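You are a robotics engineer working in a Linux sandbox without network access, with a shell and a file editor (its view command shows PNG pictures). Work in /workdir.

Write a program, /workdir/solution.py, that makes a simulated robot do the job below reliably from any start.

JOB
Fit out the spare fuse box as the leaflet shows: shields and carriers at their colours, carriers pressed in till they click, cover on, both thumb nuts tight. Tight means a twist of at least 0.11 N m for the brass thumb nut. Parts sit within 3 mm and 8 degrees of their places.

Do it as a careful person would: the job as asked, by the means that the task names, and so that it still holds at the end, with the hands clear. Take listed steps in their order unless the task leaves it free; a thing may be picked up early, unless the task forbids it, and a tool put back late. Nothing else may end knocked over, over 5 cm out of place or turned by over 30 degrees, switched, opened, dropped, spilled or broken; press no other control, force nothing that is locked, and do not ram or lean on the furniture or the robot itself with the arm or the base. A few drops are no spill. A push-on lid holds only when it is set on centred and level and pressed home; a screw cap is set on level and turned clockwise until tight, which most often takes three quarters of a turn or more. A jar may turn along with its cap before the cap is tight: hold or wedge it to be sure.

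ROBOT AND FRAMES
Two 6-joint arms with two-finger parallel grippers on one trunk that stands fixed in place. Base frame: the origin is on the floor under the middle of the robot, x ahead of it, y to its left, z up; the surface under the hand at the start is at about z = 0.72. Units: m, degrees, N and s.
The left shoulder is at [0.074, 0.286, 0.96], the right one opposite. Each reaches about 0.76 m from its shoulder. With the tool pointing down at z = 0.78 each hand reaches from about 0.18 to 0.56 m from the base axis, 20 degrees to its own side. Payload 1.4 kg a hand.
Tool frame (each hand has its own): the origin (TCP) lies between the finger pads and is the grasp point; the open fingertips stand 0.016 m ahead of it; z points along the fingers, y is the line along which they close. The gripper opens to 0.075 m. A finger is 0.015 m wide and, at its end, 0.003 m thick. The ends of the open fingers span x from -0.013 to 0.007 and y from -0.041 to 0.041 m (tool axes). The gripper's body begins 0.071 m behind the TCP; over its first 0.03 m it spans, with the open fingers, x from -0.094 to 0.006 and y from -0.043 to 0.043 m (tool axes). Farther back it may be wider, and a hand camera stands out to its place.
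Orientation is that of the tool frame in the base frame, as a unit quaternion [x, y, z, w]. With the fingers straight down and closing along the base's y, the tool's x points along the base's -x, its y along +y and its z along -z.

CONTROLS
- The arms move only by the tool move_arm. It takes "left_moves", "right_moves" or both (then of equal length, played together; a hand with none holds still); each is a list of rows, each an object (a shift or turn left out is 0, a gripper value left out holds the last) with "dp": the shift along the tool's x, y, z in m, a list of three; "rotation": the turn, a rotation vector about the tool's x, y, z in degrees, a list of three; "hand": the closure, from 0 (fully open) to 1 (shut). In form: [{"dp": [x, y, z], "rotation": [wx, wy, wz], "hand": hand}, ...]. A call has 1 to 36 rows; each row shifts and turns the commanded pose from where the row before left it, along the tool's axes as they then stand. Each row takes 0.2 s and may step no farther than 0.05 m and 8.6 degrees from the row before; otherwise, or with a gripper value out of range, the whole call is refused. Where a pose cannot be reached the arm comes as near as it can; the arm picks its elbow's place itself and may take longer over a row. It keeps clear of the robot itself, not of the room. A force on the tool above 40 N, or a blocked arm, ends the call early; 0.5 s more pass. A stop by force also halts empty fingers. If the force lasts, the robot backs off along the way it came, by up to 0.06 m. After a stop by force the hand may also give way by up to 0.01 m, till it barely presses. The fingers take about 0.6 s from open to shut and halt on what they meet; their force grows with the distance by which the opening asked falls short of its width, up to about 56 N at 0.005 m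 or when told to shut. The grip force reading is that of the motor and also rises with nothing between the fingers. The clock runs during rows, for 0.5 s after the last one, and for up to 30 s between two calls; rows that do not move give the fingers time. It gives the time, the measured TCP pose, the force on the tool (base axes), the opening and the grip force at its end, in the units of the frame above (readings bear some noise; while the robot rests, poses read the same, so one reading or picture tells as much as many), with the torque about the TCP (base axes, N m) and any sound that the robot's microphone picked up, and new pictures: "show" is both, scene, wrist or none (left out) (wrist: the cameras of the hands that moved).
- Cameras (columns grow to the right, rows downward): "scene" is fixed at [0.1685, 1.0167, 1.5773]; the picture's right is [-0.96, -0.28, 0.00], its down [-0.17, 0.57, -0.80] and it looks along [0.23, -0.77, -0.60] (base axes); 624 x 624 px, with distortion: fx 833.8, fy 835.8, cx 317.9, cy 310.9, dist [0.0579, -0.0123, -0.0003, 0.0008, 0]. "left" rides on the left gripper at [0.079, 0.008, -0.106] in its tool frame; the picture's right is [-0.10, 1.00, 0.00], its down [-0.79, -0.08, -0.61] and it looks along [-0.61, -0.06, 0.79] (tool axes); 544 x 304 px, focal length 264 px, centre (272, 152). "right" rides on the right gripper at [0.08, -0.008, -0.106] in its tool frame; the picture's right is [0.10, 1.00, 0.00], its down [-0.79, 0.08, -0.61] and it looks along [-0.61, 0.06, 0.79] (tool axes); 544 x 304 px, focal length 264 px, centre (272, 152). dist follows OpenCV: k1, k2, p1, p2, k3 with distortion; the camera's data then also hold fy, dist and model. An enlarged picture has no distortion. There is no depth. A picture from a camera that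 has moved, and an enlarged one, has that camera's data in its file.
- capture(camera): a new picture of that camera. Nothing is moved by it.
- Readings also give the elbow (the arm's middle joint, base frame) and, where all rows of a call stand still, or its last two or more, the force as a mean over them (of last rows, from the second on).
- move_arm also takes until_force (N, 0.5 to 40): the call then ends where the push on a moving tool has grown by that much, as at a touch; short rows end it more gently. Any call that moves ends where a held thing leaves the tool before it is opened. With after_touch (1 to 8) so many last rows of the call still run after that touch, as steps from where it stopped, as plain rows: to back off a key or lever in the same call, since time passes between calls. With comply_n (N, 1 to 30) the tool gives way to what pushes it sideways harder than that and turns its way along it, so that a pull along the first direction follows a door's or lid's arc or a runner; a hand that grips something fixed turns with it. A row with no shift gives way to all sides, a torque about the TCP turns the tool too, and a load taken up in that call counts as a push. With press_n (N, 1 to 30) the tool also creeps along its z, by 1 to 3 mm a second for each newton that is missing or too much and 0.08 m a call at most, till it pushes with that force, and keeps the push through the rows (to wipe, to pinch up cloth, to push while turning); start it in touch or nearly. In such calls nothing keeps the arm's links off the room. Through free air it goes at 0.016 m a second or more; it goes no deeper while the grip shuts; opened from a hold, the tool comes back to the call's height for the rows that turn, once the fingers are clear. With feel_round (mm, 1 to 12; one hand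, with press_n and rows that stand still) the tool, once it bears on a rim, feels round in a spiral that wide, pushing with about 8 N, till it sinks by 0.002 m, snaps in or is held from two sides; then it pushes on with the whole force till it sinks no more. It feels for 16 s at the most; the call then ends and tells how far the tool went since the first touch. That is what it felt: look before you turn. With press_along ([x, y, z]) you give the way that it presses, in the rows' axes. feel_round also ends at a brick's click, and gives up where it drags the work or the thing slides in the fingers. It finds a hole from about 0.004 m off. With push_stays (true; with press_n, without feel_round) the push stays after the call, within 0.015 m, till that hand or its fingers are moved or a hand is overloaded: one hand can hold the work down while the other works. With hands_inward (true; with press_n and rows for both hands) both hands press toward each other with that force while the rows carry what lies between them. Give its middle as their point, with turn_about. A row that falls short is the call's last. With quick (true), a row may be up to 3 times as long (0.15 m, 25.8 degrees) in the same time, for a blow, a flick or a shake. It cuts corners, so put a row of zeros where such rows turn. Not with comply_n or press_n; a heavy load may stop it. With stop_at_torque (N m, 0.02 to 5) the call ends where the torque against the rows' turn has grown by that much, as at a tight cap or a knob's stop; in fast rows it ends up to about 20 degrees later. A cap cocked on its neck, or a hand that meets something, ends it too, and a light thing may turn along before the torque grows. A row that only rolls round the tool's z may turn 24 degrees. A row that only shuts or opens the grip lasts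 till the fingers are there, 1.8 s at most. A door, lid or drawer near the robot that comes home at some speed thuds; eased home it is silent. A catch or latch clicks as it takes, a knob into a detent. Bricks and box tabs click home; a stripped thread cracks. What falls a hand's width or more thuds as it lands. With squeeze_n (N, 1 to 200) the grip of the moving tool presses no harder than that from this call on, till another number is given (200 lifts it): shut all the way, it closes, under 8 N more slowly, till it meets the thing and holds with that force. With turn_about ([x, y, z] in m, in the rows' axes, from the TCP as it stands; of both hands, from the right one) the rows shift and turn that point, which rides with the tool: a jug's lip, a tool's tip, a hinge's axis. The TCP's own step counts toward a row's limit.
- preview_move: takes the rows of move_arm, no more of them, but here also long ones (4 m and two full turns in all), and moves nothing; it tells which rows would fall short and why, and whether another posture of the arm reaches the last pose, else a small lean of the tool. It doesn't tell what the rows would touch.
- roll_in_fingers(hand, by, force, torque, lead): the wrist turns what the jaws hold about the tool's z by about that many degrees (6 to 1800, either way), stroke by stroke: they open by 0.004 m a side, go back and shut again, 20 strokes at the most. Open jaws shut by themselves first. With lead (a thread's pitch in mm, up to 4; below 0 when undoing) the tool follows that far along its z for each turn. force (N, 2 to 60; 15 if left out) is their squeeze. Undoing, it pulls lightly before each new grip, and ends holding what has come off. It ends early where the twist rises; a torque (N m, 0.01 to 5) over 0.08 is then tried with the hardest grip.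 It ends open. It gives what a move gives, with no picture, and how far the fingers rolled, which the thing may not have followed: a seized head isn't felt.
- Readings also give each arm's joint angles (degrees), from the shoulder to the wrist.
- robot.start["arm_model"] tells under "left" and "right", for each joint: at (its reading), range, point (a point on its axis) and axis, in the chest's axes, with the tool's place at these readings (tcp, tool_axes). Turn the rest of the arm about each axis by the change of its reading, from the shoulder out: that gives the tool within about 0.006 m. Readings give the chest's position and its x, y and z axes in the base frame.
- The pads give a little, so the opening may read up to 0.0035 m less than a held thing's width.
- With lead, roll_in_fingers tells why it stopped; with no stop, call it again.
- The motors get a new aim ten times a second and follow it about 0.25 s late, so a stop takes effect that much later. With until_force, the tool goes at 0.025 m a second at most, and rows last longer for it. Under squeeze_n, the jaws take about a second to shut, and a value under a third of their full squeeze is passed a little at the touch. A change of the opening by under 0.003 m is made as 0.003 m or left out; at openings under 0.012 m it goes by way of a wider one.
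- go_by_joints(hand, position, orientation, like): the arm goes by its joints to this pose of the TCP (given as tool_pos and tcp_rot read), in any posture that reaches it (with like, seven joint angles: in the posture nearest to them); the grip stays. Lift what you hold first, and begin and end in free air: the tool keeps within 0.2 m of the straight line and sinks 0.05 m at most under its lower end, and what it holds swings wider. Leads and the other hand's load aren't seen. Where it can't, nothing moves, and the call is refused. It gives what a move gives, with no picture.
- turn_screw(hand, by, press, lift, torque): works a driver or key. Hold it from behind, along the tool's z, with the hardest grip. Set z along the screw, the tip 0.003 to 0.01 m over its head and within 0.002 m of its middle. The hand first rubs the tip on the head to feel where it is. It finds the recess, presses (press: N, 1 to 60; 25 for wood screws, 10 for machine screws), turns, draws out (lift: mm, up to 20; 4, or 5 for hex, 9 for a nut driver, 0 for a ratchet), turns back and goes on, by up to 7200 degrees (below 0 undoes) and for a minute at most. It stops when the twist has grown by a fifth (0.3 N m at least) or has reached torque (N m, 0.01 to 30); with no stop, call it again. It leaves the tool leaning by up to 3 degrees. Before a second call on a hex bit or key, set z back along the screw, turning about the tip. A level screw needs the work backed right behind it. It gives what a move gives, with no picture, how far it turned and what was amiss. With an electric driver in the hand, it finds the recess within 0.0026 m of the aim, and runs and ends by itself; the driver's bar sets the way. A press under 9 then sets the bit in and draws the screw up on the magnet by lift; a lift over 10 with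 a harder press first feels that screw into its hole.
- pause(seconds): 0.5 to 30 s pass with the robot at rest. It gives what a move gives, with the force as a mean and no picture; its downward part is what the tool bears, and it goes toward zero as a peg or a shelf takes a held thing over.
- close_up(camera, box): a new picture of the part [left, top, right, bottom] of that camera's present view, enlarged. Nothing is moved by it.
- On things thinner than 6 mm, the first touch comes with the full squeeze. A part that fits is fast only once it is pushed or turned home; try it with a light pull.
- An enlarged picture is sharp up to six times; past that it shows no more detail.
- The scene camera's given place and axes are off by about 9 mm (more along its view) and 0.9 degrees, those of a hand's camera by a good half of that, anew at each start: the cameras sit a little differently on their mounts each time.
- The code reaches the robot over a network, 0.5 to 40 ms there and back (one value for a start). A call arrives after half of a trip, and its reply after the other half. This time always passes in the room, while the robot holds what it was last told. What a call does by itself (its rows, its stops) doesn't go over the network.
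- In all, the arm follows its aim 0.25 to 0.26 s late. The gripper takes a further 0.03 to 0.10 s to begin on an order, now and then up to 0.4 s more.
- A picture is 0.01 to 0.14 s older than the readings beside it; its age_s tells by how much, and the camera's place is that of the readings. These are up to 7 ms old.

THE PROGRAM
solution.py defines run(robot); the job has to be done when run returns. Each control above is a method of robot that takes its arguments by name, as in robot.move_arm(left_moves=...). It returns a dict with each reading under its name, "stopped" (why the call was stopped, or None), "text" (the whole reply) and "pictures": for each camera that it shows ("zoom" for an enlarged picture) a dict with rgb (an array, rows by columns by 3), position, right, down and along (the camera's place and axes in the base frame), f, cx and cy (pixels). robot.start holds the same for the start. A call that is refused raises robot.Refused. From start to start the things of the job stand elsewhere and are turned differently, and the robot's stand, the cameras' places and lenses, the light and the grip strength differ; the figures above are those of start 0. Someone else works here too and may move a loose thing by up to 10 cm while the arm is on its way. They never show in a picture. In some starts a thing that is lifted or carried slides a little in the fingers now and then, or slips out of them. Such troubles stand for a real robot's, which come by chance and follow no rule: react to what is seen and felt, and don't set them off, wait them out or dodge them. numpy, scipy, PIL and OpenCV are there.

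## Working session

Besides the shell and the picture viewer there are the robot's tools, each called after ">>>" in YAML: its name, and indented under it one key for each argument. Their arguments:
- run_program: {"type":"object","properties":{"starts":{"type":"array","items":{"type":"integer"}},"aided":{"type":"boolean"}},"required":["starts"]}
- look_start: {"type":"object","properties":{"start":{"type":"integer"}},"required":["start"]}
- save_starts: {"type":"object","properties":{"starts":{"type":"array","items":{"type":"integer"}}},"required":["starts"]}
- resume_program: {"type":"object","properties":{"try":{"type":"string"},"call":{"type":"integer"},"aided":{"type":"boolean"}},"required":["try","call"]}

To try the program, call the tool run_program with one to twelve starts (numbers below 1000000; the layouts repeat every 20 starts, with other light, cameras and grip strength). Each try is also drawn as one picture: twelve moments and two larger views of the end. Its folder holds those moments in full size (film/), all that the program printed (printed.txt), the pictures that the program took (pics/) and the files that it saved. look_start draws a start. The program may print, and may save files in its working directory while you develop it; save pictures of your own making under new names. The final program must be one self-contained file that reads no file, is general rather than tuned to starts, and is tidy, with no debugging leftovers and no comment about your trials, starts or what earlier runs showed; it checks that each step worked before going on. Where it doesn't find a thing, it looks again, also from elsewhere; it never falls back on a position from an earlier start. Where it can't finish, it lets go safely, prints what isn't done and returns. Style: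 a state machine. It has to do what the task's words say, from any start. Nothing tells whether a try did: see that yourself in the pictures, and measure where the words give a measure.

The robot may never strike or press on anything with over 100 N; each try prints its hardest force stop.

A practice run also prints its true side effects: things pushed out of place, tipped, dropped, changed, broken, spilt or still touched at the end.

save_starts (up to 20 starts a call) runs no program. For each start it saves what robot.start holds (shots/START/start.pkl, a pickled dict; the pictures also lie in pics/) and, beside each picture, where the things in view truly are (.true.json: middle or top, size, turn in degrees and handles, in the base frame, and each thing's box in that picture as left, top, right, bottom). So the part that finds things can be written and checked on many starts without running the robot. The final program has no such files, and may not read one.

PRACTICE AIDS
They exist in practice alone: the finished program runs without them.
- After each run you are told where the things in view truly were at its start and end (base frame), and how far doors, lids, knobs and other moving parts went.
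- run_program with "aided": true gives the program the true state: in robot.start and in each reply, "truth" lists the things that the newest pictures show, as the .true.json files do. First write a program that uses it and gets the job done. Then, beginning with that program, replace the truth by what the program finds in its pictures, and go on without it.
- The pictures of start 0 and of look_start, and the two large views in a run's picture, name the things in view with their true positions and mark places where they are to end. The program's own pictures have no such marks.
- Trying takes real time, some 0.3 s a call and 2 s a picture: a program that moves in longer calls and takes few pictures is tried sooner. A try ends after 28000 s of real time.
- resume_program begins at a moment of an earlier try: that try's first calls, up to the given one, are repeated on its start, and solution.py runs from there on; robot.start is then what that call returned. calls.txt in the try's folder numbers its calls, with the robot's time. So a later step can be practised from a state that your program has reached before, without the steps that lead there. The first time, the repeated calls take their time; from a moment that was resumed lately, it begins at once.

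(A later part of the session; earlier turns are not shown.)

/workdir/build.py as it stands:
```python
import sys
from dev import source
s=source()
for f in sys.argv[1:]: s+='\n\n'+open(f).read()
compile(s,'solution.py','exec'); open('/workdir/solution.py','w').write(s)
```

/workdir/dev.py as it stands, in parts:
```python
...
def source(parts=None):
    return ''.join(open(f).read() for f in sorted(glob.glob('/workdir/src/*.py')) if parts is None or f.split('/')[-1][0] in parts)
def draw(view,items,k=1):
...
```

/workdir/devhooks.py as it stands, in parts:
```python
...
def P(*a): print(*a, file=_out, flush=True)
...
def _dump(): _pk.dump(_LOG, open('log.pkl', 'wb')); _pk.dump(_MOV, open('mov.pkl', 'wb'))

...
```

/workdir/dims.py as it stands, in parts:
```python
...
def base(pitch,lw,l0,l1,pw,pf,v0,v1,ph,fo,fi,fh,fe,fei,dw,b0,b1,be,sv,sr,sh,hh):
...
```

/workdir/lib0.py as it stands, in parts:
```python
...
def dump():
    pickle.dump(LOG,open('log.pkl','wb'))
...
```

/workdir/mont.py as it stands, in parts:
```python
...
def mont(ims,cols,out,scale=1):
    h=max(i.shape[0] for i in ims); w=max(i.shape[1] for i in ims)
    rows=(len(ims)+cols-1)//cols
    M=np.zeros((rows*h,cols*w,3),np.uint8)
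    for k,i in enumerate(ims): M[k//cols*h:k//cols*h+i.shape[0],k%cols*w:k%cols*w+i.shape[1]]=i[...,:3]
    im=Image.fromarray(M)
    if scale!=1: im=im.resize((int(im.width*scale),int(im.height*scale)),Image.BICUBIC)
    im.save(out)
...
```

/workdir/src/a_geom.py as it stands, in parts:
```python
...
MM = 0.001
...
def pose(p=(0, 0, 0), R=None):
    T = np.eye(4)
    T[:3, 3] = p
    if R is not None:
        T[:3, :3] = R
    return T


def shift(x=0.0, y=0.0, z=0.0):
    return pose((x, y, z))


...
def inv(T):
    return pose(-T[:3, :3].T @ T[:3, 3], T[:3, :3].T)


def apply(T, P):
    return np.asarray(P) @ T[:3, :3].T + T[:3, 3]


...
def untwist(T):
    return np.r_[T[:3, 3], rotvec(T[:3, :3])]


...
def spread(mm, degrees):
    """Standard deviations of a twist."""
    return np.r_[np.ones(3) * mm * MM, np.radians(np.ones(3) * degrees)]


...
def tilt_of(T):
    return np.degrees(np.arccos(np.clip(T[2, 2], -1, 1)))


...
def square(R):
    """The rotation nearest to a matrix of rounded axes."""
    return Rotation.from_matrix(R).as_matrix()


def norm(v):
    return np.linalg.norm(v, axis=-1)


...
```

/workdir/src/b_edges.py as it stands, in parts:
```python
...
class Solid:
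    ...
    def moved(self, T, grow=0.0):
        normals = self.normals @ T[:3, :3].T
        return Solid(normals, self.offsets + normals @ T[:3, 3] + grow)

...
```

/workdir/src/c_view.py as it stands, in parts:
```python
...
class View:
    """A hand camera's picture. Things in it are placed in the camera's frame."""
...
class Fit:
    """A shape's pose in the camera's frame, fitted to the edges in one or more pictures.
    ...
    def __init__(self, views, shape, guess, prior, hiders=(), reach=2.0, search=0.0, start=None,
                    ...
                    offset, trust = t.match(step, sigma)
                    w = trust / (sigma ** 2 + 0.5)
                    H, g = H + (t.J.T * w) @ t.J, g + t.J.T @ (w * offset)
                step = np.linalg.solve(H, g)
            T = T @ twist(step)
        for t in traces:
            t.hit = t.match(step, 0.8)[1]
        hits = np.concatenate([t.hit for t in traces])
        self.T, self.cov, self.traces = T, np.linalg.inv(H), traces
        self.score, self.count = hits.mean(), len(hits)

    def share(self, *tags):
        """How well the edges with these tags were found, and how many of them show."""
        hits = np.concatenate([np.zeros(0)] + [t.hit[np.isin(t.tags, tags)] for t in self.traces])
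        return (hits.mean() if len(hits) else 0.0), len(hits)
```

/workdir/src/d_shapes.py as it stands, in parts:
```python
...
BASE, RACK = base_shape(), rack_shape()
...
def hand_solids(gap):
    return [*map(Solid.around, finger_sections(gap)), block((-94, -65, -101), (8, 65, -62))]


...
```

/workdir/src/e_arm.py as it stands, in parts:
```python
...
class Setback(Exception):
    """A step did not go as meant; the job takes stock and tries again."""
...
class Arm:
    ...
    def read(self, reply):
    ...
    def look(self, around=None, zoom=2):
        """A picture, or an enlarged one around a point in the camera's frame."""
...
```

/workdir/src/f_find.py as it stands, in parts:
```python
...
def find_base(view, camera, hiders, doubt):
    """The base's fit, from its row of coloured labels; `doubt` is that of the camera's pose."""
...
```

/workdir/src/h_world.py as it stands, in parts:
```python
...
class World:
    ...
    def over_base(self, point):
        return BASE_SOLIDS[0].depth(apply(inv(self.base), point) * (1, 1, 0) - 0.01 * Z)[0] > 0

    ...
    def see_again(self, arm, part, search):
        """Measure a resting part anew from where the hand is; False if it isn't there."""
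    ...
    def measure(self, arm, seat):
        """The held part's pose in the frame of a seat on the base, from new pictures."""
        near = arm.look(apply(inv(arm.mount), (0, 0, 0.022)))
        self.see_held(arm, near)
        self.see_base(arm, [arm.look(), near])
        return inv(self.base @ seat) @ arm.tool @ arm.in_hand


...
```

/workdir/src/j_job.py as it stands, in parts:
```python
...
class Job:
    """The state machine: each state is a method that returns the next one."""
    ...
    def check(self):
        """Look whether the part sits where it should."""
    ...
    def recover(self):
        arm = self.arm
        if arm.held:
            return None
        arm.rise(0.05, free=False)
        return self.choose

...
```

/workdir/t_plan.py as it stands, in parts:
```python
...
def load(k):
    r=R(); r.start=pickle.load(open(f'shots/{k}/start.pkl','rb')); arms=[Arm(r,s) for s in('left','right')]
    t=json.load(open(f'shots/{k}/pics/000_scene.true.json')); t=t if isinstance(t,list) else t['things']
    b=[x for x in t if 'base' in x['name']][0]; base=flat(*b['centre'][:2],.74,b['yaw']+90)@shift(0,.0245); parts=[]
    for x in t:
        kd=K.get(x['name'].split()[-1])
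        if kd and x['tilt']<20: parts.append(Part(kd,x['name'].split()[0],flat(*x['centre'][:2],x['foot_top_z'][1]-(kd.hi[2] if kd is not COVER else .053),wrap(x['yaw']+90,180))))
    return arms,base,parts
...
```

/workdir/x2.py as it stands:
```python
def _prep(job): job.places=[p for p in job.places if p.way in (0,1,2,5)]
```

```bash
cd /workdir && cat src/h_world.py src/i_skills.py src/j_job.py; cat dev.py mont.py
```

```text
# ---------------------------------------------------------------- what is where

def viewing_pose(arm, point, distance, yaw=0.0, lean=0.0):
    """A tool pose whose camera shows a point above the fingertips; it leans more if it must."""
    for more in range(0, 45, 5):
        R = hand_pose((0, 0, 0), yaw, lean + more)[:3, :3]
        sight = arm.mount[:3, :3] @ unit(np.array([0, -0.25, 1]))
        T = pose(point - R @ (arm.mount[:3, 3] + distance * sight), R)
        T[2, 3] = max(T[2, 3], CLEAR + 0.04)
        if arm.room(T) > 6:
            return T
    return None


class World:
    """The base, the racks and the parts, as the hand cameras last showed them."""

    def __init__(self):
        self.base, self.racks, self.parts = None, [], []

    def solids(self, *without):
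        """Everything known to be in the hands' way."""
        return ([s.moved(self.base) for s in (*BASE_SOLIDS, LEAFLET)]
                + [RACK_SOLID.moved(T) for T in self.racks]
                + [p.solid() for p in self.parts if p not in without])

    def hiders(self, arm, *without):
        """What may hide an edge from this arm's camera, in the camera's frame."""
        back = inv(arm.camera)
        if arm.held is not None:
            arm.held.T = arm.tool @ arm.in_hand
        return arm.hiders() + [p.solid(0.0003).moved(back) for p in self.parts
                               if p not in without and norm(p.middle - arm.tool[:3, 3]) < 0.2]

    def over_base(self, point):
        return BASE_SOLIDS[0].depth(apply(inv(self.base), point) * (1, 1, 0) - 0.01 * Z)[0] > 0

    def look_around(self, arm):
        """Enter the loose parts that the camera shows from where it is."""
        view = arm.look()
        for new in find_parts(view, arm.camera, arm.hiders()):
            same = [p for p in self.parts if norm(p.middle - new.middle) < 0.018]
            if self.over_base(new.middle) or any(p.place or p is arm.held for p in same):
                continue
            if same and str(same[0]) == str(new) and same[0].lying == new.lying:
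                same[0].T, same[0].score = new.T, max(new.score, same[0].score)
            elif not same or new.score > same[0].score - 0.05:
                self.parts = [p for p in self.parts if p not in same] + [new]

    def survey(self, arm, point, distance=0.28, yaw=0.0):
        T = viewing_pose(arm, np.array([*point[:2], TRAY]), distance, yaw)
        if T is not None:
            arm.travel(T)
            self.look_around(arm)

    def see_again(self, arm, part, search):
        """Measure a resting part anew from where the hand is; False if it isn't there."""
        guess, hiders = inv(arm.camera) @ part.T, self.hiders(arm, part)
        view = arm.look() if part.kind is COVER else arm.look(apply(inv(arm.camera), part.middle))
        doubt = spread(4, 5) if self.over_base(part.middle) else resting_doubt(part.kind, part.T)
        if part.kind is NUT:
            doubt[5] = 0.001
        fit = Fit([view], part.kind.shape, guess, doubt, hiders, 3.5 if search > 4 else 2.5, search)
        P('   see', part, f'{fit.score:.2f}', untwist(inv(guess) @ fit.T) / spread(1, 1))
        if convincing(fit):
            part.T = arm.camera @ fit.T
        return convincing(fit)

    def see_held(self, arm, view):
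        """Measure how the held part sits in the fingers."""
        part, guess = arm.held, inv(arm.mount) @ arm.in_hand
        across = np.abs(arm.in_hand[1, :3]) > 0.7
        doubt = np.r_[np.where(across, 0.7 * MM, 3 * MM), np.radians(np.where(across, 5, 1))]
        fit = Fit([view], part.kind.shape, guess, doubt, arm.hiders())
        P('   held', f'{fit.score:.2f}', untwist(inv(guess) @ fit.T) / spread(1, 1))
        if not convincing(fit):
            raise Setback(f'the {part} is not seen in the fingers')
        arm.in_hand = arm.mount @ fit.T

    def see_base(self, arm, views):
        """Measure the base anew, from pictures taken where the hand is; the first is the whole view."""
        hiders = self.hiders(arm)
        fit = Fit(views, BASE, inv(arm.camera) @ self.base, spread(6, 1.5), hiders, reach=4)
        P('   base', f'{fit.score:.2f}', untwist(inv(self.base) @ arm.camera @ fit.T) / spread(1, 1))
        if fit.score < 0.55:
            fit = find_base(views[0], arm.camera, arm.hiders(), spread(15, 2))
            if fit is None:
                raise Setback('the base is not where it was')
        moved = arm.camera @ fit.T @ inv(self.base)
        for part in self.parts:
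            if part is not arm.held and self.over_base(part.middle):
                part.T = moved @ part.T
        self.base = moved @ self.base

    def measure(self, arm, seat):
        """The held part's pose in the frame of a seat on the base, from new pictures."""
        near = arm.look(apply(inv(arm.mount), (0, 0, 0.022)))
        self.see_held(arm, near)
        self.see_base(arm, [arm.look(), near])
        return inv(self.base @ seat) @ arm.tool @ arm.in_hand


def learn_hand(arm):
    for x, y, yaw in ((0.4, 0.36, 0), (0.42, 0.22, 20), (0.4, 0.42, -30), (0.36, 0.3, 50)):
        arm.move(hand_pose((x, arm.sign * y, 0.9), arm.sign * yaw, 10), pace=0.035)
        if arm.find_fingers():
            return
    raise Setback(f'the {arm.side} camera does not show its fingers well')


def learn_arm(arm, world):
    """Look at the base from several postures, to learn how far the readings are off."""
    views = ((0, 0.27, 0, 5), (0.05, 0.2, 0, 25), (-0.03, 0.22, -55, 5), (0.08, 0.22, -15, -5),
             (0.08, 0.22, 40, 15), (0, 0.2, -30, 30), (0.03, 0.3, 15, 15), (-0.05, 0.3, -10, 20))
    for along, distance, yaw, lean in views:
        middle = shift(0.45, 0.05, PLATE) if world.base is None else world.base
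        T = viewing_pose(arm, apply(middle, (-0.02, arm.sign * along, 0)), distance, arm.sign * yaw, lean)
        if T is None:
            continue
        arm.move(T, pace=0.035, rest=5)
        fit = find_base(arm.look(), arm.camera, arm.hiders(), spread(15, 4))
        if fit is not None:
            if world.base is None:
                world.base = levelled(arm.camera @ fit.T, PLATE)
            arm.calibrate(world.base, fit)
        if len(arm.sightings) >= 6:
            break
    if len(arm.sightings) < 3:
        raise Setback('the base is not to be seen')


# ---------------------------------------------------------------- handling

def take(arm, world, part, grip):
    """Come down on a part by sight, shut the fingers on it and lift it; False if it has moved."""
    planned = part.T
    arm.travel(shift(z=0.05) @ part.T @ grip.T)
    arm.grip(grip.width + SPARE)
    for tries in range(7):
        if not world.see_again(arm, part, 4 if tries else 14):
            world.parts.remove(part)
            arm.rise(0.05 * (tries > 0))
            world.look_around(arm)
            return False
        if np.abs(untwist(inv(planned) @ part.T) / spread(14, 12)).max() > 1:
            return False
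        goal = part.T @ grip.T
        along, across, up = (turn(Z, -yaw_of(goal @ pose(R=DOWN))) @ (arm.tool - goal))[:3, 3] / MM
        P('   off', np.array([along, across, up]))
        if abs(up) < 1.1 + 0.1 * tries and abs(along) < 3 and abs(across) < 3.5:
            break
        above = up > grip.depth / MM and (up > 25 or max(abs(along), abs(across)) > 3.5)
        arm.move(shift(z=above * (grip.depth + 0.006)) @ goal, pace=0.012, free=above)
    else:
        raise Setback(f'the fingers do not get down to the {part}')
    arm.grip(0, 25 if part.kind is SHIELD else 45)
    P('   gap', arm.gap, grip.width, arm.reply[arm.side + '_grasp_force'])
    if abs(arm.gap - grip.width + 0.001) > 0.003:
        arm.grip(grip.width + SPARE)
        raise Setback(f'the fingers missed the {part}')
    arm.held, arm.in_hand = part, inv(arm.tool) @ part.T
    arm.in_hand[1, 3] = inv(grip.T)[1, 3]
    arm.rise(0.035, pace=0.008, free=False)
    world.see_held(arm, arm.look(apply(inv(arm.mount), (0, 0, 0.022))))
    return True


def let_go(arm, spare=LET_GO):
    arm.held.T, arm.held = arm.tool @ arm.in_hand, None
    arm.grip(arm.gap + 0.001 + spare)
    arm.rise(0.04, pace=0.012, free=False)


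class Place:
    """Where a part belongs on the base, and the part that is there."""

    def __init__(self, kind, colour, y, z, way=None):
        self.kind, self.colour, self.way, self.seat = kind, colour, way, shift(0, y * MM, z * MM)
        self.side = -np.sign(y)     # the hand leans to this side, away from the nearer stud
        self.done = False

    def __str__(self):
        return f'{self.colour} {self.kind.name}' + (f' in way {self.way + 1}' if self.way is not None else '')

    @property
    def entry(self):
        """The part's pose in the base's frame that asks most of the arm."""
        if self.kind is SHIELD:
            return self.seat @ tilted_shield(self.side, 0, 1)
        return self.seat


def tilted_shield(side, inward, height):
    """A shield's pose over its seat, with its near corner low: so many mm inward and up."""
    corner = np.array([-24, side * 12, 0]) * MM
    return pose(corner + np.array([inward, -side * inward, height]) * MM,
                rot(Y, -4.5) @ rot(X, -side * 9)) @ pose(-corner)


def tilted_carrier(side, along, across, height):
    """A carrier's pose over its seat, with its blades' low corners so many mm from the slots' middle."""
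    return pose(np.array([along, side * across, height]) * MM,
                rot(X, -side * 12)) @ shift(0, -side * 0.00375, 0.018)


def set_shield(arm, world, place):
    """Put the shield's low corner into its pocket, slide it into the pocket's corner and let go."""
    side, pushes = place.side, 0
    corner = np.array([-24, side * 12, 0]) * MM
    arm.travel(world.base @ place.seat @ tilted_shield(side, 3, 26) @ inv(arm.in_hand))
    for _ in range(10):
        E = world.measure(arm, place.seat)
        x, y, z = (apply(E, corner) - corner) * (1, -side, 1) / MM
        P('  corner', np.array([x, y, z]), np.degrees(rotvec(E[:3, :3])))
        S = world.base @ place.seat
        if z > 13 or z > 3 and min(x, y) < 0.7:
            arm.hover(S @ tilted_shield(side, 3, 9))
        elif z > 3:
            arm.lead(*[S @ tilted_shield(side, 3, height) for height in (6, -1) if height < z])
        elif max(x, y) > 0.4 and pushes < 3:
            pushes += 1
            arm.lead(S @ tilted_shield(side, -2 - pushes, -0.5))
        else:
            return let_go(arm)
    raise Setback(f'the {arm.held} does not go into its pocket')


def set_carrier(arm, world, place):
    """Sweep the blades' low corners into the shield's slots, then set the carrier upright."""
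    side = place.side
    arm.travel(world.base @ place.seat @ tilted_carrier(side, -3, 2, 20) @ inv(arm.in_hand))
    for _ in range(10):
        E = world.measure(arm, place.seat)
        x, y, z = apply(E, (0, side * 0.00375, -0.018)) * (1, side, 1) / MM
        P('  blade', np.array([x, y, z]), np.degrees(rotvec(E[:3, :3])))
        S = world.base @ place.seat
        if z > 9:
            arm.hover(S @ tilted_carrier(side, -3, 2, 5))
        elif z > -8 and tilt_of(E) > 6 and (z > -1 or abs(x) > 1.8):
            way = 1 if x < 0 else -1
            arm.lead(S @ tilted_carrier(side, -3 * way, 2, -2), S @ tilted_carrier(side, 4 * way, 2, -3), pace=0.001)
        elif tilt_of(E) > 6:
            arm.lead(S @ tilted_carrier(side, 0, 6, -5), S @ shift(z=0.009), pace=0.003)
        elif z > -9.5:
            arm.lead(S @ shift(z=0.002), pace=0.003)
        else:
            return
    raise Setback(f'the {arm.held} does not go into its shield')


def press_carrier(arm, world, place):
    q = arm.q
    for F in (4,8,14,20,26,0):
        arm.push(F,arm.in_hand[:3,3],q); txt=[l for l in arm.reply['text'].split('\n') if not l.startswith(('left','right','chest','time'))]
        P('  push',F,arm.force,untwist(inv(world.base@place.seat)@arm.tool@arm.in_hand)/spread(1,1),[t[:90] for t in txt if 'truth' not in t])
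    P('  seated',untwist(world.measure(arm,place.seat))/spread(1,1))


# ---------------------------------------------------------------- the job

class Job:
    """The state machine: each state is a method that returns the next one."""

    def __init__(self, robot):
        self.arms = self.left, self.right = Arm(robot, 'left'), Arm(robot, 'right')
        self.world = World()
        self.places = [Place(SHIELD, WAYS[way], way_y(way), 0, way) for way in (0, 1, 2, 5, 4, 3)]
        self.places += [Place(CARRIER, WAYS[way], way_y(way), 12, way) for way in (5, 4, 3, 2, 1, 0)]
        self.places += [Place(COVER, 'cream', 0, 0)]
        self.places += [Place(NUT, 'brass', side * STUD, 41) for side in (1, -1)]
        self.arm = self.part = self.place = self.plan = None
        self.setbacks = self.searches = 0

    def run(self):
        state = self.prepare
        while state:
            try:
                P('#', state.__name__, self.arms[0].reply['time'])
                state = state()
            except Setback as trouble:
                print(f'{state.__name__}: {trouble}')
                P('!!', trouble)
                self.setbacks += 1
                state = self.recover if self.setbacks < 3 else None

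    def use(self, arm):
        """Make way for an arm."""
        if self.arm not in (None, arm):
            self.arm.park()
        self.arm = arm
        return arm

    def prepare(self):
        for arm in self.arms:
            arm.get_in_step()
            arm.park()
        for arm in (self.right, self.left):
            learn_hand(self.use(arm))
            learn_arm(arm, self.world)
            for x in (-0.09, 0.07):
                self.world.survey(arm, self.world.base[:3, 3] + (x, arm.sign * 0.31 - 0.025, 0))
        return self.choose

    def choose(self):
        """Pick the next place in the leaflet's order, a part for it, and an arm and a grip."""
        world = self.world
        self.place = next((place for place in self.places if not place.done), None)
        if self.place is None:
            return self.finish
        parts = [p for p in world.parts if (p.kind, p.colour) == (self.place.kind, self.place.colour)
                 and not (p.place and p.place.done)]
        if not parts:
            return self.search
        parts.sort(key=lambda p: not world.over_base(p.middle))
        if world.over_base(parts[0].middle):
            parts = parts[:1]
        plans = [Plan(arm, part, world.base @ self.place.entry, world.solids(part))
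                 for part in parts for arm in self.arms]
        self.plan, self.goal = min(plans, key=lambda plan: plan.cost), self.place
        if self.plan.cost > 3.5:
            self.choose_relay(parts)
        if self.plan.cost == np.inf:
            raise Setback(f'no arm can bring a part for the {self.place}')
        self.part = self.plan.part
        P('==', self.part, '->', self.goal, self.plan.arm.side, round(self.plan.cost, 1), self.plan.grip.yaw, self.plan.grip.lean)
        return self.pick

    def choose_relay(self, parts):
        """Let one arm leave the part in a free way, from where the other takes it on."""
        world, best = self.world, self.plan.cost
        for stop in self.places:
            if stop.kind is not self.place.kind or stop.done or stop is self.place:
                continue
            for part in parts:
                if world.over_base(part.middle):
                    continue
                solids, left_there = world.solids(part), Part(part.kind, part.colour, world.base @ stop.seat)
                for first, second in (self.arms, self.arms[::-1]):
                    plan = Plan(first, part, world.base @ stop.entry, solids)
                    if plan.cost + 1 < best:
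                        cost = plan.cost + 1 + Plan(second, left_there, world.base @ self.place.entry, solids).cost / 2
                        if cost < best:
                            best, self.plan, self.goal = cost, plan, stop

    def search(self):
        raise Setback(f'no part is seen for the {self.place}')

    def pick(self):
        arm, plan = self.use(self.plan.arm), self.plan
        self.part.misses.append((arm.side, plan.grip.yaw))
        taken = take(arm, self.world, self.part, plan.grip)
        self.part.misses, self.part.place = [], None
        if not taken:
            return self.choose
        arm.in_hand = arm.in_hand @ inv(plan.spin)
        return self.fit

    def fit(self):
        arm, world, goal = self.arm, self.world, self.goal
        if goal.kind is SHIELD:
            set_shield(arm, world, goal)
        elif goal.kind is CARRIER:
            set_carrier(arm, world, goal)
            if goal is self.place:
                press_carrier(arm, world, goal)
            let_go(arm)
        return self.check

    def check(self):
        """Look whether the part sits where it should."""
        arm, world, part = self.arm, self.world, self.part
        part.place = self.goal
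        world.see_base(arm, [arm.look()])
        if self.goal.kind is SHIELD:
            part.T = world.base @ self.goal.seat
        if not world.see_again(arm, part, 4):
            world.parts.remove(part)
            raise Setback(f'the {part} is not where it was left')
        E = inv(world.base @ self.goal.seat) @ part.T
        P('  final', untwist(E) / spread(1, 1))
        self.place.done = self.goal is self.place and tilt_of(E) < 2.8 and norm(E[:3, 3]) < 0.0028
        return self.choose

    def recover(self):
        arm = self.arm
        if arm.held:
            return None
        arm.rise(0.05, free=False)
        return self.choose

    def finish(self):
        self.arm.park()


def run(robot):
    Job(robot).run()
import glob, pickle, numpy as np, cv2
from mont import mont
np.set_printoptions(precision=2,suppress=True,linewidth=200)
def source(parts=None):
    return ''.join(open(f).read() for f in sorted(glob.glob('/workdir/src/*.py')) if parts is None or f.split('/')[-1][0] in parts)
def draw(view,items,k=1):
    im=cv2.resize(view.rgb,None,fx=k,fy=k,interpolation=cv2.INTER_CUBIC)
    for tr in items:
        hit=getattr(tr,'hit',np.ones(len(tr.k)))
        for p,h in zip(tr.uv,hit):
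            q=((p+.5)*k-.5)*16
            cv2.circle(im,(int(q[0]),int(q[1])),16,(0,255,255) if h>.5 else (255,0,255),-1,cv2.LINE_AA,4)
    return im
import sys, glob, numpy as np
from PIL import Image
def mont(ims,cols,out,scale=1):
    h=max(i.shape[0] for i in ims); w=max(i.shape[1] for i in ims)
    rows=(len(ims)+cols-1)//cols
    M=np.zeros((rows*h,cols*w,3),np.uint8)
    for k,i in enumerate(ims): M[k//cols*h:k//cols*h+i.shape[0],k%cols*w:k%cols*w+i.shape[1]]=i[...,:3]
    im=Image.fromarray(M)
    if scale!=1: im=im.resize((int(im.width*scale),int(im.height*scale)),Image.BICUBIC)
    im.save(out)
if __name__=='__main__':
    mont([np.array(Image.open(f).convert('RGB')) for f in sys.argv[3:]],int(sys.argv[2]),sys.argv[1])
```

View /workdir/start0/pics/000_scene.png

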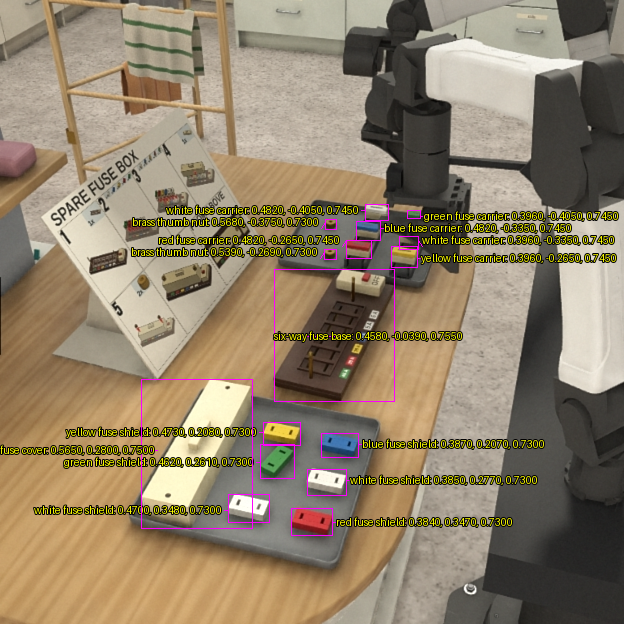

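```bash
cd /workdir && ls runs/019_start16 && grep -v ' cal ' runs/019_start16/log.txt | tail -60 | cut -c1-150
```

```text
calls.txt
film
film.png
log.pkl
log.txt
mov.pkl
pics
printed.txt
solution.py
   held 0.84 [ 0.18  0.05  0.26 -0.09 -0.11  0.03]
# fit 241.9
   held 0.84 [-0.03  0.07 -1.37  0.01 -2.62 -0.23]
   base 0.79 [-2.78 -2.11 -1.93 -0.04  0.19 -0.29]
  corner [ 3.75  1.23 23.81] [-8.59 -6.7  -0.27]
   held 0.84 [-0.19 -0.05  0.19 -0.22  0.11 -0.06]
   base 0.79 [ 1.48  2.64 -0.02  0.05 -0.03  0.27]
  corner [ 3.1   6.57 10.19] [-9.46 -4.69 -1.02]
   held 0.84 [-0.51 -0.08  0.67 -0.14  0.19  0.12]
   base 0.80 [-0.19  0.45 -0.37  0.18 -0.05  0.14]
  corner [4.02 4.43 2.11] [-9.37 -4.57 -0.46]
   held 0.78 [-0.02 -0.05 -0.01 -0.2  -0.01  0.03]
   base 0.81 [ 0.89  0.16  1.6  -0.06 -0.17 -0.08]
  corner [-0.18  0.02  0.05] [-9.61 -5.19 -0.6 ]
# check 257.2
   base 0.78 [ 0.21 -0.89  0.5  -0.    0.1  -0.03]
   see blue shield 0.76 [-0.39  0.35  0.28 -0.11 -0.43 -0.48]
  final [-0.39  0.35  0.28 -0.11 -0.43 -0.48]
# choose 257.2
== green shield -> green shield in way 6 left 0.5 0 10
# pick 257.2
   see green shield 0.85 [-0.46  0.9  -2.85  0.29 -0.19  0.38]
   off [ 0.92  0.72 52.57]
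   see green shield 0.84 [-0.03 -1.81 -0.06  0.06 -0.05 -0.18]
   off [ 1.84  1.71 13.21]
   see green shield 0.83 [ 0.24 -0.65 -0.42  0.09 -0.19  0.19]
   off [-0.1   0.43  0.75]
   gap 0.023 0.024 26.3
   held 0.84 [ 0.55  0.02 -0.21 -0.2  -0.26 -0.45]
# fit 271.4
   held 0.82 [-1.19 -0.01  1.18 -0.    0.79  0.15]
   base 0.80 [-2.52 -0.16 -2.32  0.33  0.13 -0.2 ]
  corner [ 1.87  1.69 27.95] [ 8.62 -3.64  0.31]
   held 0.84 [-0.37  0.05  0.34  0.17  0.22 -0.02]
   base 0.81 [-0.36  0.94 -0.3   0.1  -0.05 -0.01]
  corner [ 2.81  3.06 10.16] [ 9.03 -4.05  0.45]
   held 0.83 [ 0.11 -0.08 -0.05 -0.38 -0.14  0.01]
   base 0.81 [ 0.37  0.42 -0.09 -0.04 -0.52  0.05]
  corner [5.18 1.56 1.7 ] [ 8.52 -4.32  0.2 ]
   held 0.81 [ 0.02  0.03 -0.    0.18  0.06 -0.04]
   base 0.69 [ 0.2  -3.64  1.04 -0.4  -1.36 -0.27]
  corner [ 3.77 -2.08  1.48] [ 9.3  -3.62  0.73]
   held 0.82 [-0.05 -0.02  0.   -0.16  0.12 -0.05]
   base 0.50 [ 2.12 -2.58 -2.75 -0.28 -3.53  0.29]
  corner [ 5.26 -9.21 -0.64] [ 9.09 -6.85  0.63]
   held 0.81 [ 0.01  0.16  0.04  0.73 -0.09  0.01]
   base 0.30 [-0.16  0.15  0.2  -0.89 -0.66 -1.1 ]
  corner [  4.39 -25.05   0.26] [ 9.56 -5.3  -0.03]
# check 291.6
   base 0.32 [-0.    0.54  1.2  -1.12  0.11 -1.09]
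   see green shield 0.26 [-1.81  2.61  3.    0.76  0.16  3.56]
!! the green shield is not where it was left
# recover 291.6
# choose 293.9
# search 293.9
!! no part is seen for the green shield in way 6
# recover 293.9
# choose 295.8
# search 295.8
!! no part is seen for the green shield in way 6
```

```bash
cd /workdir && cat > t_b.py <<'E'
from dev import *
exec(source('abcdefg'))
L=pickle.load(open('runs/019_start16/log.pkl','rb'))
print(len(L))
for i in range(len(L)-16,len(L)): print(i,L[i]['zoom'],L[i]['camera'][:3,3]*1000,L[i]['gap'])
E
python3 t_b.py
```

```text
115
99 True [381.65 327.65 831.01] 0.0362
100 True [382.74 328.76 866.04] 0.023
101 True [371.08  92.87 872.91] 0.023
102 False [371.08  92.87 872.91] 0.023
103 True [370.73  94.83 853.65] 0.023
104 False [370.73  94.83 853.65] 0.023
105 True [371.96  95.45 844.09] 0.023
106 False [371.96  95.45 844.09] 0.023
107 True [368.85  90.84 843.04] 0.023
108 False [368.85  90.84 843.04] 0.023
109 True [366.03  90.5  841.02] 0.023
110 False [366.03  90.5  841.02] 0.023
111 True [366.5   92.57 844.28] 0.023
112 False [366.5   92.57 844.28] 0.023
113 False [366.7   92.4  884.73] 0.0291
114 True [366.7   92.4  884.73] 0.0291
```

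```bash
cd /workdir && cat >> t_b.py <<'E'
def V(i): return View(L[i]['pic'])
def hid(i): return [s.moved(inv(L[i]['mount']),0.0005) for s in hand_solids(L[i]['gap'])]
f=find_base(V(102),L[102]['camera'],hid(102),spread(15,2)); B=L[102]['camera']@f.T
print(f.score,B)
ims=[]
for i in (104,106,108,110,112):
    g=inv(L[i]['camera'])@B
    for pr,re,se in ((spread(6,1.5),4,0),(spread(3,.3),3,0),(spread(3,.3),3,6)):
        f=Fit([V(i),V(i-1)],BASE,g,pr,hid(i),reach=re,search=se)
        print(i,f'{f.score:.2f}',untwist(inv(g)@f.T)/spread(1,1),[ (t,round(f.share(t)[0],2),f.share(t)[1]) for t in ('label','plate','frame','bus','stud')])
        if i==108: ims.append(draw(V(i),f.traces[:1],1)); ims.append(draw(V(i-1),f.traces[1:],1))
    B=L[i]['camera']@f.T
mont(ims,2,'v/a.png')
E
python3 t_b.py | tail -21
```

```text
113 False [366.7   92.4  884.73] 0.0291
114 True [366.7   92.4  884.73] 0.0291
0.6697044918583094 [[ 1.    0.    0.    0.47]
 [-0.    1.   -0.01  0.02]
 [-0.    0.01  1.    0.74]
 [ 0.    0.    0.    1.  ]]
104 0.70 [-0.46  1.04  0.01 -0.04  0.09 -0.05] [('label', np.float64(0.86), 119), ('plate', np.float64(0.79), 146), ('frame', np.float64(0.63), 392), ('bus', np.float64(0.61), 190), ('stud', np.float64(0.8), 76)]
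104 0.70 [-0.46  1.04  0.01 -0.04  0.09 -0.05] [('label', np.float64(0.86), 119), ('plate', np.float64(0.79), 146), ('frame', np.float64(0.63), 392), ('bus', np.float64(0.61), 190), ('stud', np.float64(0.81), 76)]
104 0.70 [-0.46  1.04  0.01 -0.04  0.08 -0.05] [('label', np.float64(0.86), 119), ('plate', np.float64(0.79), 146), ('frame', np.float64(0.63), 392), ('bus', np.float64(0.61), 190), ('stud', np.float64(0.81), 76)]
106 0.71 [ 0.26  0.73  0.18 -0.02 -0.02  0.06] [('label', np.float64(0.86), 128), ('plate', np.float64(0.82), 141), ('frame', np.float64(0.66), 366), ('bus', np.float64(0.58), 184), ('stud', np.float64(0.82), 76)]
106 0.71 [ 0.26  0.73  0.18 -0.02 -0.02  0.06] [('label', np.float64(0.86), 128), ('plate', np.float64(0.82), 140), ('frame', np.float64(0.66), 366), ('bus', np.float64(0.58), 184), ('stud', np.float64(0.82), 76)]
106 0.71 [ 0.26  0.73  0.18 -0.02 -0.02  0.06] [('label', np.float64(0.86), 128), ('plate', np.float64(0.82), 140), ('frame', np.float64(0.66), 366), ('bus', np.float64(0.58), 184), ('stud', np.float64(0.82), 76)]
108 0.71 [-0.38 -2.76  1.81 -0.23 -0.17 -0.15] [('label', np.float64(0.85), 134), ('plate', np.float64(0.85), 143), ('frame', np.float64(0.66), 362), ('bus', np.float64(0.55), 185), ('stud', np.float64(0.81), 76)]
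108 0.71 [-0.37 -2.76  1.8  -0.22 -0.17 -0.14] [('label', np.float64(0.85), 134), ('plate', np.float64(0.85), 143), ('frame', np.float64(0.66), 362), ('bus', np.float64(0.55), 185), ('stud', np.float64(0.81), 76)]
108 0.71 [-0.37 -2.76  1.8  -0.22 -0.17 -0.14] [('label', np.float64(0.85), 134), ('plate', np.float64(0.85), 143), ('frame', np.float64(0.66), 362), ('bus', np.float64(0.55), 185), ('stud', np.float64(0.81), 76)]
110 0.70 [-0.18 -0.19  0.01  0.01 -0.02 -0.01] [('label', np.float64(0.85), 135), ('plate', np.float64(0.83), 147), ('frame', np.float64(0.65), 364), ('bus', np.float64(0.55), 187), ('stud', np.float64(0.81), 74)]
110 0.70 [-0.18 -0.19  0.01  0.01 -0.02 -0.01] [('label', np.float64(0.85), 135), ('plate', np.float64(0.83), 147), ('frame', np.float64(0.65), 364), ('bus', np.float64(0.55), 185), ('stud', np.float64(0.81), 74)]
110 0.70 [-0.18 -0.19  0.01  0.01 -0.02 -0.01] [('label', np.float64(0.85), 135), ('plate', np.float64(0.83), 147), ('frame', np.float64(0.65), 364), ('bus', np.float64(0.55), 185), ('stud', np.float64(0.81), 74)]
112 0.70 [ 0.6   3.04 -1.49  0.04  0.28  0.17] [('label', np.float64(0.85), 152), ('plate', np.float64(0.85), 151), ('frame', np.float64(0.63), 375), ('bus', np.float64(0.55), 196), ('stud', np.float64(0.81), 76)]
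112 0.70 [ 0.6   3.04 -1.49  0.04  0.27  0.17] [('label', np.float64(0.85), 152), ('plate', np.float64(0.85), 151), ('frame', np.float64(0.63), 375), ('bus', np.float64(0.55), 196), ('stud', np.float64(0.81), 76)]
112 0.70 [ 0.6   3.04 -1.49  0.04  0.27  0.17] [('label', np.float64(0.85), 152), ('plate', np.float64(0.85), 151), ('frame', np.float64(0.63), 375), ('bus', np.float64(0.55), 196), ('stud', np.float64(0.81), 76)]
```

View /workdir/v/a.png

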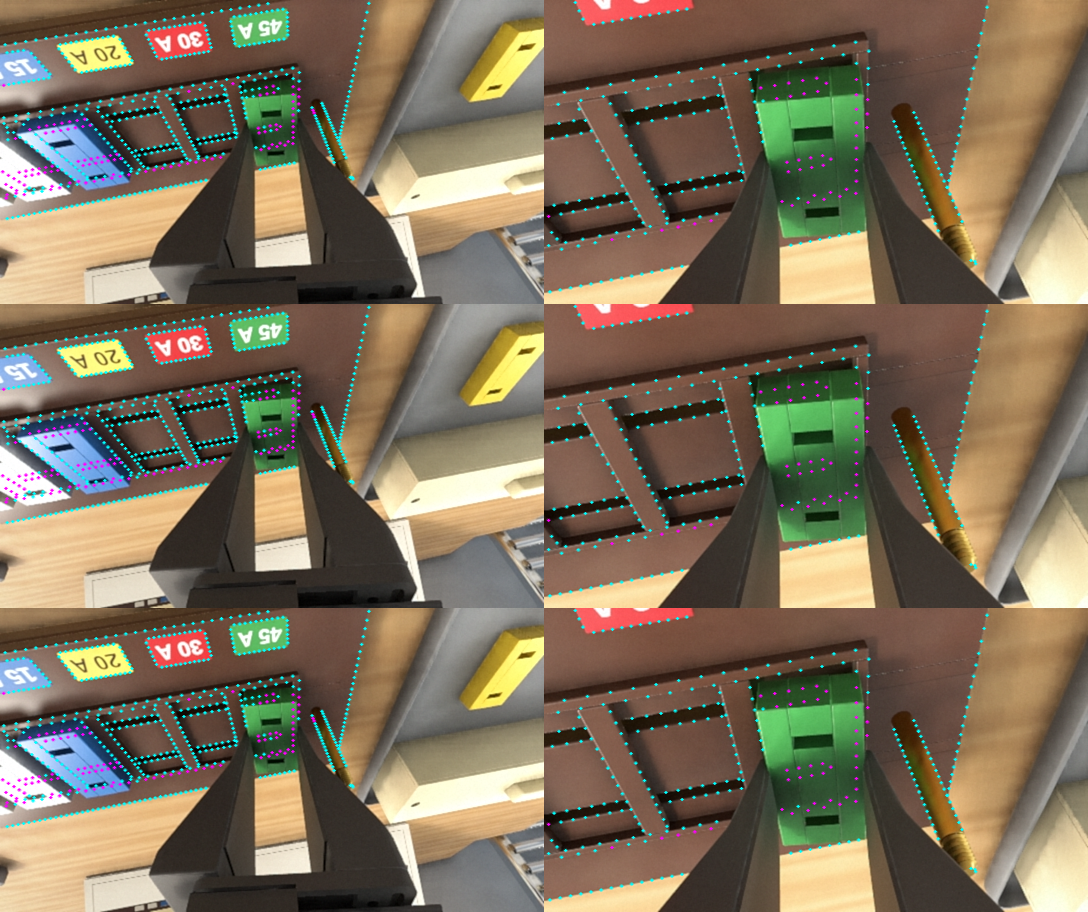

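```bash
cd /workdir && python3 - <<'E'
import re
p='src/h_world.py'; s=open(p).read()
a=s.index('    def see_base('); b=s.index('    def measure(')
s=s[:a]+'''    def base_guesses(self, arm, view, hiders):
        guess = inv(arm.camera) @ self.base
        yield Fit([view], BASE, guess, spread(6, 0.3), hiders, reach=6, tags=('label', 'plate')).T
        yield guess
        for x, y in ((3, 0), (-3, 0), (0, 3), (0, -3)):
            yield guess @ shift(x * MM, y * MM)
        found = find_base(view, arm.camera, arm.hiders(), spread(15, 2))
        if found is not None:
            yield found.T

    def see_base(self, arm, views):
        """Measure the base anew, from pictures taken where the hand is; the first is the whole view."""
        hiders, fits = self.hiders(arm), []
        for guess in self.base_guesses(arm, views[0], hiders):
            fits.append(Fit(views, BASE, guess, spread(6, 1), hiders, reach=3))
            if fits[-1].score > 0.76:
                break
        fit = max(fits, key=lambda f: f.score)
        P('   base', f'{fit.score:.2f}', len(fits), fit.count, untwist(inv(self.base) @ arm.camera @ fit.T) / spread(1, 1))
        if fit.score < 0.5:
            raise Setback('the base is not clearly seen')
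        moved = arm.camera @ fit.T @ inv(self.base)
        for part in self.parts:
            if part is not arm.held and self.over_base(part.middle):
                part.T = moved @ part.T
        self.base = moved @ self.base

    def sits(self, arm, part, seat, view):
        """Whether a part shows in its seat: held to the seat's level it fits as well as left free."""
        guess, hiders = inv(arm.camera) @ self.base @ seat, self.hiders(arm, part)
        level = Fit([view], part.kind.shape, guess, np.r_[spread(2, 0)[:2], 1e-4, 0.003, 0.003, 0.03], hiders, 2.5)
        free = Fit([view], part.kind.shape, guess, spread(4, 5), hiders, 3.5, 4)
        P('  sits', part, f'{level.score:.2f} {free.score:.2f}', *(untwist(inv(guess) @ f.T) / spread(1, 1) for f in (level, free)))
        return (level.score > max(0.6, free.score - 0.1) and norm((level.T - guess)[:3, 3]) < 0.0018
                and tilt_of(inv(guess) @ free.T) < 4)

'''+s[b:]
open(p,'w').write(s)
p='src/j_job.py'; s=open(p).read()
a=s.index('    def check('); b=s.index('    def recover(')
s=s[:a]+'''    def check(self):
        """Look whether the part sits where it should."""
        arm, world, part = self.arm, self.world, self.part
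        part.place = self.goal
        near = arm.look(apply(inv(arm.camera), part.middle))
        world.see_base(arm, [arm.look(), near])
        if world.sits(arm, part, self.goal.seat, near) and self.goal is self.place:
            part.T, self.place.done = world.base @ self.goal.seat, True
        elif not world.see_again(arm, part, 4):
            world.parts.remove(part)
            raise Setback(f'the {part} is not where it was left')
        return self.choose

'''+s[b:]
open(p,'w').write(s)
s=open('devhooks.py').read()
a=s.index('def run(robot)')
s=s[:a]+'''class _Proxy:
    def __init__(self, robot, n): self._r, self.n, self.start, self.Refused = robot, n, robot.start, robot.Refused
    def __getattr__(self, k):
        f = getattr(self._r, k)
        def g(**kw):
            self.n += 1; return f(**kw)
        return g
def _pickler(f, robot):
    class K(_pk.Pickler):
        def persistent_id(self, o):
            if o is robot: return 'robot'
            if isinstance(o, Kind): return o.name.upper()
            if isinstance(o, type) and globals().get(o.__name__) is o: return o.__name__
    return K(f)
def _save(job):
    r = job.left.robot
    for a in job.arms: a.wide.blurs = {}
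    with open(f'st{r.n}.pkl', 'wb') as f: _pickler(f, r).dump(job)
    P('@ call', r.n)
_choose = Job.choose
def choose(self): _save(self); return _choose(self)
Job.choose = choose
_RESUME = None
def run(robot):
    if _RESUME:
        r = _Proxy(robot, _RESUME[1])
        class U(_pk.Unpickler):
            def persistent_load(self, k): return r if k == 'robot' else globals()[k]
        job = U(open('/workdir/runs/%s/st%d.pkl' % _RESUME, 'rb')).load()
        job.prepare = job.choose
    else:
        job = Job(_Proxy(robot, 0))
    try: _prep(job); job.run()
    finally: _dump()
def _prep(job): pass
'''
open('devhooks.py','w').write(s)
E
sed -i "s/^    with open(f'st{r.n}.pkl', 'wb') as f: _pickler(f, r).dump(job)/    job.__dict__.pop('prepare', None)\n&/" devhooks.py
echo "def _prep(job): job.places=[p for p in job.places if p.kind in (SHIELD,CARRIER)]" > x2.py
python3 build.py devhooks.py x2.py; head -5 runs/019_start16/calls.txt | cut -c1-200
```

```text
1 0.7 s go_by_joints
2 4.9 s move_arm
3 5.6 s go_by_joints
4 8.3 s move_arm
5 10.4 s move_arm
```

>>> run_program:
  starts: [0]
  aided: true

```text
start 0: the program ran to its end; ended at 279 s after 213 calls; force stops 0; side effects: fb shield1 is still touched; picture: runs/020_start0/film.png
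truly, at the start (base frame, m): six-way fuse base middle [0.458, -0.039, 0.755], turned -93.0 degrees; green fuse shield middle [0.462, 0.261, 0.73], turned -15.0 degrees; red fuse shield middle [0.384, 0.347, 0.73], turned -89.0 degrees; yellow fuse shield middle [0.473, 0.208, 0.73], turned -89.0 degrees; blue fuse shield middle [0.387, 0.207, 0.73], turned -89.0 degrees; white fuse shield middle [0.47, 0.348, 0.73], turned -89.0 degrees; white fuse shield middle [0.385, 0.277, 0.73], turned -89.0 degrees; fuse cover middle [0.565, 0.28, 0.75], turned -89.0 degrees; green fuse carrier middle [0.396, -0.405, 0.745], turned -90.0 degrees; red fuse carrier middle [0.482, -0.265, 0.745], turned -90.0 degrees; yellow fuse carrier middle [0.396, -0.265, 0.745], turned -90.0 degrees; blue fuse carrier middle [0.482, -0.335, 0.745], turned -90.0 degrees; white fuse carrier middle [0.396, -0.335, 0.745], turned -90.0 degrees; white fuse carrier middle [0.482, -0.405, 0.745], turned -90.0 degrees; brass thumb nut middle [0.539, -0.269, 0.73], turned -51.0 degrees; brass thumb nut middle [0.568, -0.375, 0.73], turned -90.0 degrees
truly, at the end (base frame, m): six-way fuse base middle [0.458, -0.039, 0.755], turned -93.0 degrees; green fuse shield middle [0.463, 0.065, 0.746], turned -93.0 degrees; red fuse shield middle [0.418, 0.056, 0.8], turned -92.0 degrees; yellow fuse shield middle [0.473, 0.208, 0.73], turned -89.0 degrees; blue fuse shield middle [0.458, -0.03, 0.746], turned -93.0 degrees; white fuse shield middle [0.456, -0.094, 0.746], turned -93.0 degrees; white fuse shield middle [0.457, -0.062, 0.746], turned -93.0 degrees; fuse cover middle [0.565, 0.28, 0.75], turned -89.0 degrees; green fuse carrier middle [0.396, -0.405, 0.745], turned -90.0 degrees;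 red fuse carrier middle [0.482, -0.265, 0.745], turned -90.0 degrees; yellow fuse carrier middle [0.396, -0.265, 0.745], turned -90.0 degrees; blue fuse carrier middle [0.482, -0.335, 0.745], turned -90.0 degrees; white fuse carrier middle [0.396, -0.335, 0.745], turned -90.0 degrees; white fuse carrier middle [0.482, -0.405, 0.745], turned -90.0 degrees; brass thumb nut middle [0.568, -0.375, 0.73], turned -90.0 degrees; fuse shield tray middle [0.477, 0.279, 0.728], turned -89.0 degrees
fit: the red shield does not go into its pocket
```

```bash
cd /workdir; grep -v -e ' cal ' -e '^\[' -e '   see' -e ' off ' -e gap -e '^#' runs/020_start0/log.txt | cut -c1-150 | awk '/red shield ->/{f=1} f||/sits|==|@/'; tail -2 runs/020_start0/calls.txt
```

```text
@ call 43
== white shield -> white shield in way 1 left 0.9 0 20
  sits white shield 0.72 0.82 [ 0.45  0.13  0.04  0.01 -0.22 -0.2 ] [-3.88  1.09  3.99 -0.43  1.32 -0.76]
@ call 72
== white shield -> white shield in way 2 left 0.5 0 10
  sits white shield 0.78 0.79 [-0.25 -0.33  0.05  0.02 -0.18 -0.34] [-0.45 -0.28  0.36  0.06 -0.31 -0.35]
@ call 110
== blue shield -> blue shield in way 3 left 1.1 0 10
  sits blue shield 0.77 0.77 [-0.12  0.14  0.04 -0.05 -0.15 -0.36] [-0.48  0.16  0.54 -0.53 -0.14 -0.49]
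@ call 144
== green shield -> green shield in way 6 left 0.9 0 10
  sits green shield 0.79 0.79 [-0.22 -0.56  0.05  0.01 -0.13 -0.04] [-1.07 -0.69  1.04 -0.21  0.18 -0.07]
@ call 172
== red shield -> red shield in way 5 left 1.0 0 10
   held 0.85 [ 0.27 -0.16 -0.19  0.19 -0.19 -0.08]
   held 0.84 [-1.18  0.04  1.18 -0.13  0.69 -0.19]
   base 0.79 1 784 [ 0.15  0.47 -1.81 -0.08  0.07  0.02]
  corner [-0.07  0.1  28.09] [ 8.71 -3.96 -0.1 ]
   held 0.84 [-0.23 -0.    0.2  -0.08  0.17 -0.01]
   base 0.80 1 733 [ 0.49  1.26  0.11  0.06 -0.08  0.15]
  corner [2.34 0.34 9.33] [ 8.81 -4.26 -0.  ]
   held 0.85 [-0.04 -0.01  0.04 -0.05  0.   -0.  ]
   base 0.80 1 748 [ 0.78  0.04  1.86 -0.09 -0.38 -0.01]
  corner [3.59 0.85 8.83] [ 8.92 -4.28  0.1 ]
   held 0.84 [ 0.09 -0.02 -0.06 -0.02  0.08  0.04]
   base 0.78 1 745 [-1.57 -0.56 -1.56 -0.02 -0.5  -0.2 ]
  corner [3.4  3.85 0.99] [ 9.09 -3.63  0.44]
   held 0.78 [-0.16  0.03  0.13  0.08  0.07 -0.06]
   base 0.80 7 719 [-0.39 -2.67  1.79 -0.03  0.84 -0.1 ]
  corner [2.59 0.95 1.29] [ 9.16 -5.77  0.62]
   held 0.84 [ 0.3  -0.03 -0.24 -0.09 -0.17  0.01]
   base 0.81 7 733 [-0.84 -0.35 -1.46 -0.12  0.2   0.02]
  corner [ 4.09 -0.65  5.55] [ 9.29 -5.41  0.66]
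   held 0.83 [-0.15  0.01  0.14 -0.01  0.06  0.03]
   base 0.79 7 758 [ 1.75  3.31  1.19  0.09 -0.01  0.24]
  corner [ 4.    0.17 11.84] [ 8.96 -4.44  0.22]
   held 0.84 [-0.11 -0.    0.11  0.09  0.06  0.02]
   base 0.79 7 721 [ 0.41  0.17  0.01  0.04 -0.14  0.02]
  corner [ 6.99  4.56 16.73] [ 9.17 -4.22  0.38]
   held 0.83 [ 0.04  0.01 -0.04  0.06 -0.03 -0.01]
   base 0.81 7 736 [-0.85 -2.23  0.46  0.01 -0.03 -0.2 ]
  corner [ 9.02  8.49 22.15] [ 8.92 -4.72  0.44]
   held 0.84 [ 0.12 -0.05 -0.13 -0.22 -0.06  0.01]
   base 0.77 7 887 [ 0.08 -0.18 -0.11  0.03 -0.02  0.04]
  corner [ 6.62  9.77 33.16] [ 8.49 -4.89  0.4 ]
!! the red shield does not go into its pocket
212 276.4 s capture
213 279.3 s move_arm
```

```bash
cd /workdir && python3 - <<'E'
import pickle,numpy as np
p='src/c_view.py'; s=open(p).read()
s=s.replace("self.T, self.cov, self.traces = T, np.linalg.inv(H), traces","self.T, self.cov, self.traces = pose(T[:3, 3], square(T[:3, :3])), np.linalg.inv(H), traces")
open(p,'w').write(s)
p='src/h_world.py'; s=open(p).read()
s=s.replace("        self.base = moved @ self.base\n","        self.base = arm.camera @ fit.T\n")
s=s.replace('''        yield Fit([view], BASE, guess, spread(6, 0.3), hiders, reach=6, tags=('label', 'plate')).T
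        yield guess
        for x, y in ((3, 0), (-3, 0), (0, 3), (0, -3)):
            yield guess @ shift(x * MM, y * MM)
''','''        yield Fit([view], BASE, guess, spread(6, 0.3), hiders, reach=6, tags=('label', 'plate')).T
        yield guess
''')
open(p,'w').write(s)
E
cat > rs.sh <<'E'
#!/bin/bash
# rs.sh RUN CALL [extra files]: build for resuming
echo "_RESUME=('$1',$2)" > xr.py; r=$1; shift; shift; python3 build.py devhooks.py xr.py "$@"
E
chmod +x rs.sh; cat > t_o.py <<'E'
from dev import *
exec(source())
class U(pickle.Unpickler):
    def persistent_load(self, k): return None if k == 'robot' else globals()[k]
for n in (72,110,144,172):
    j=U(open(f'runs/020_start0/st{n}.pkl','rb')).load(); R=j.world.base[:3,:3]; print(n,np.abs(R@R.T-np.eye(3)).max())
E
python3 t_o.py; ./rs.sh 020_start0 172 x2.py
```

```text
72 8.498757253505573e-13
110 1.681392025609796e-08
144 4.08095624171434e-06
172 0.0009940360572381346
```

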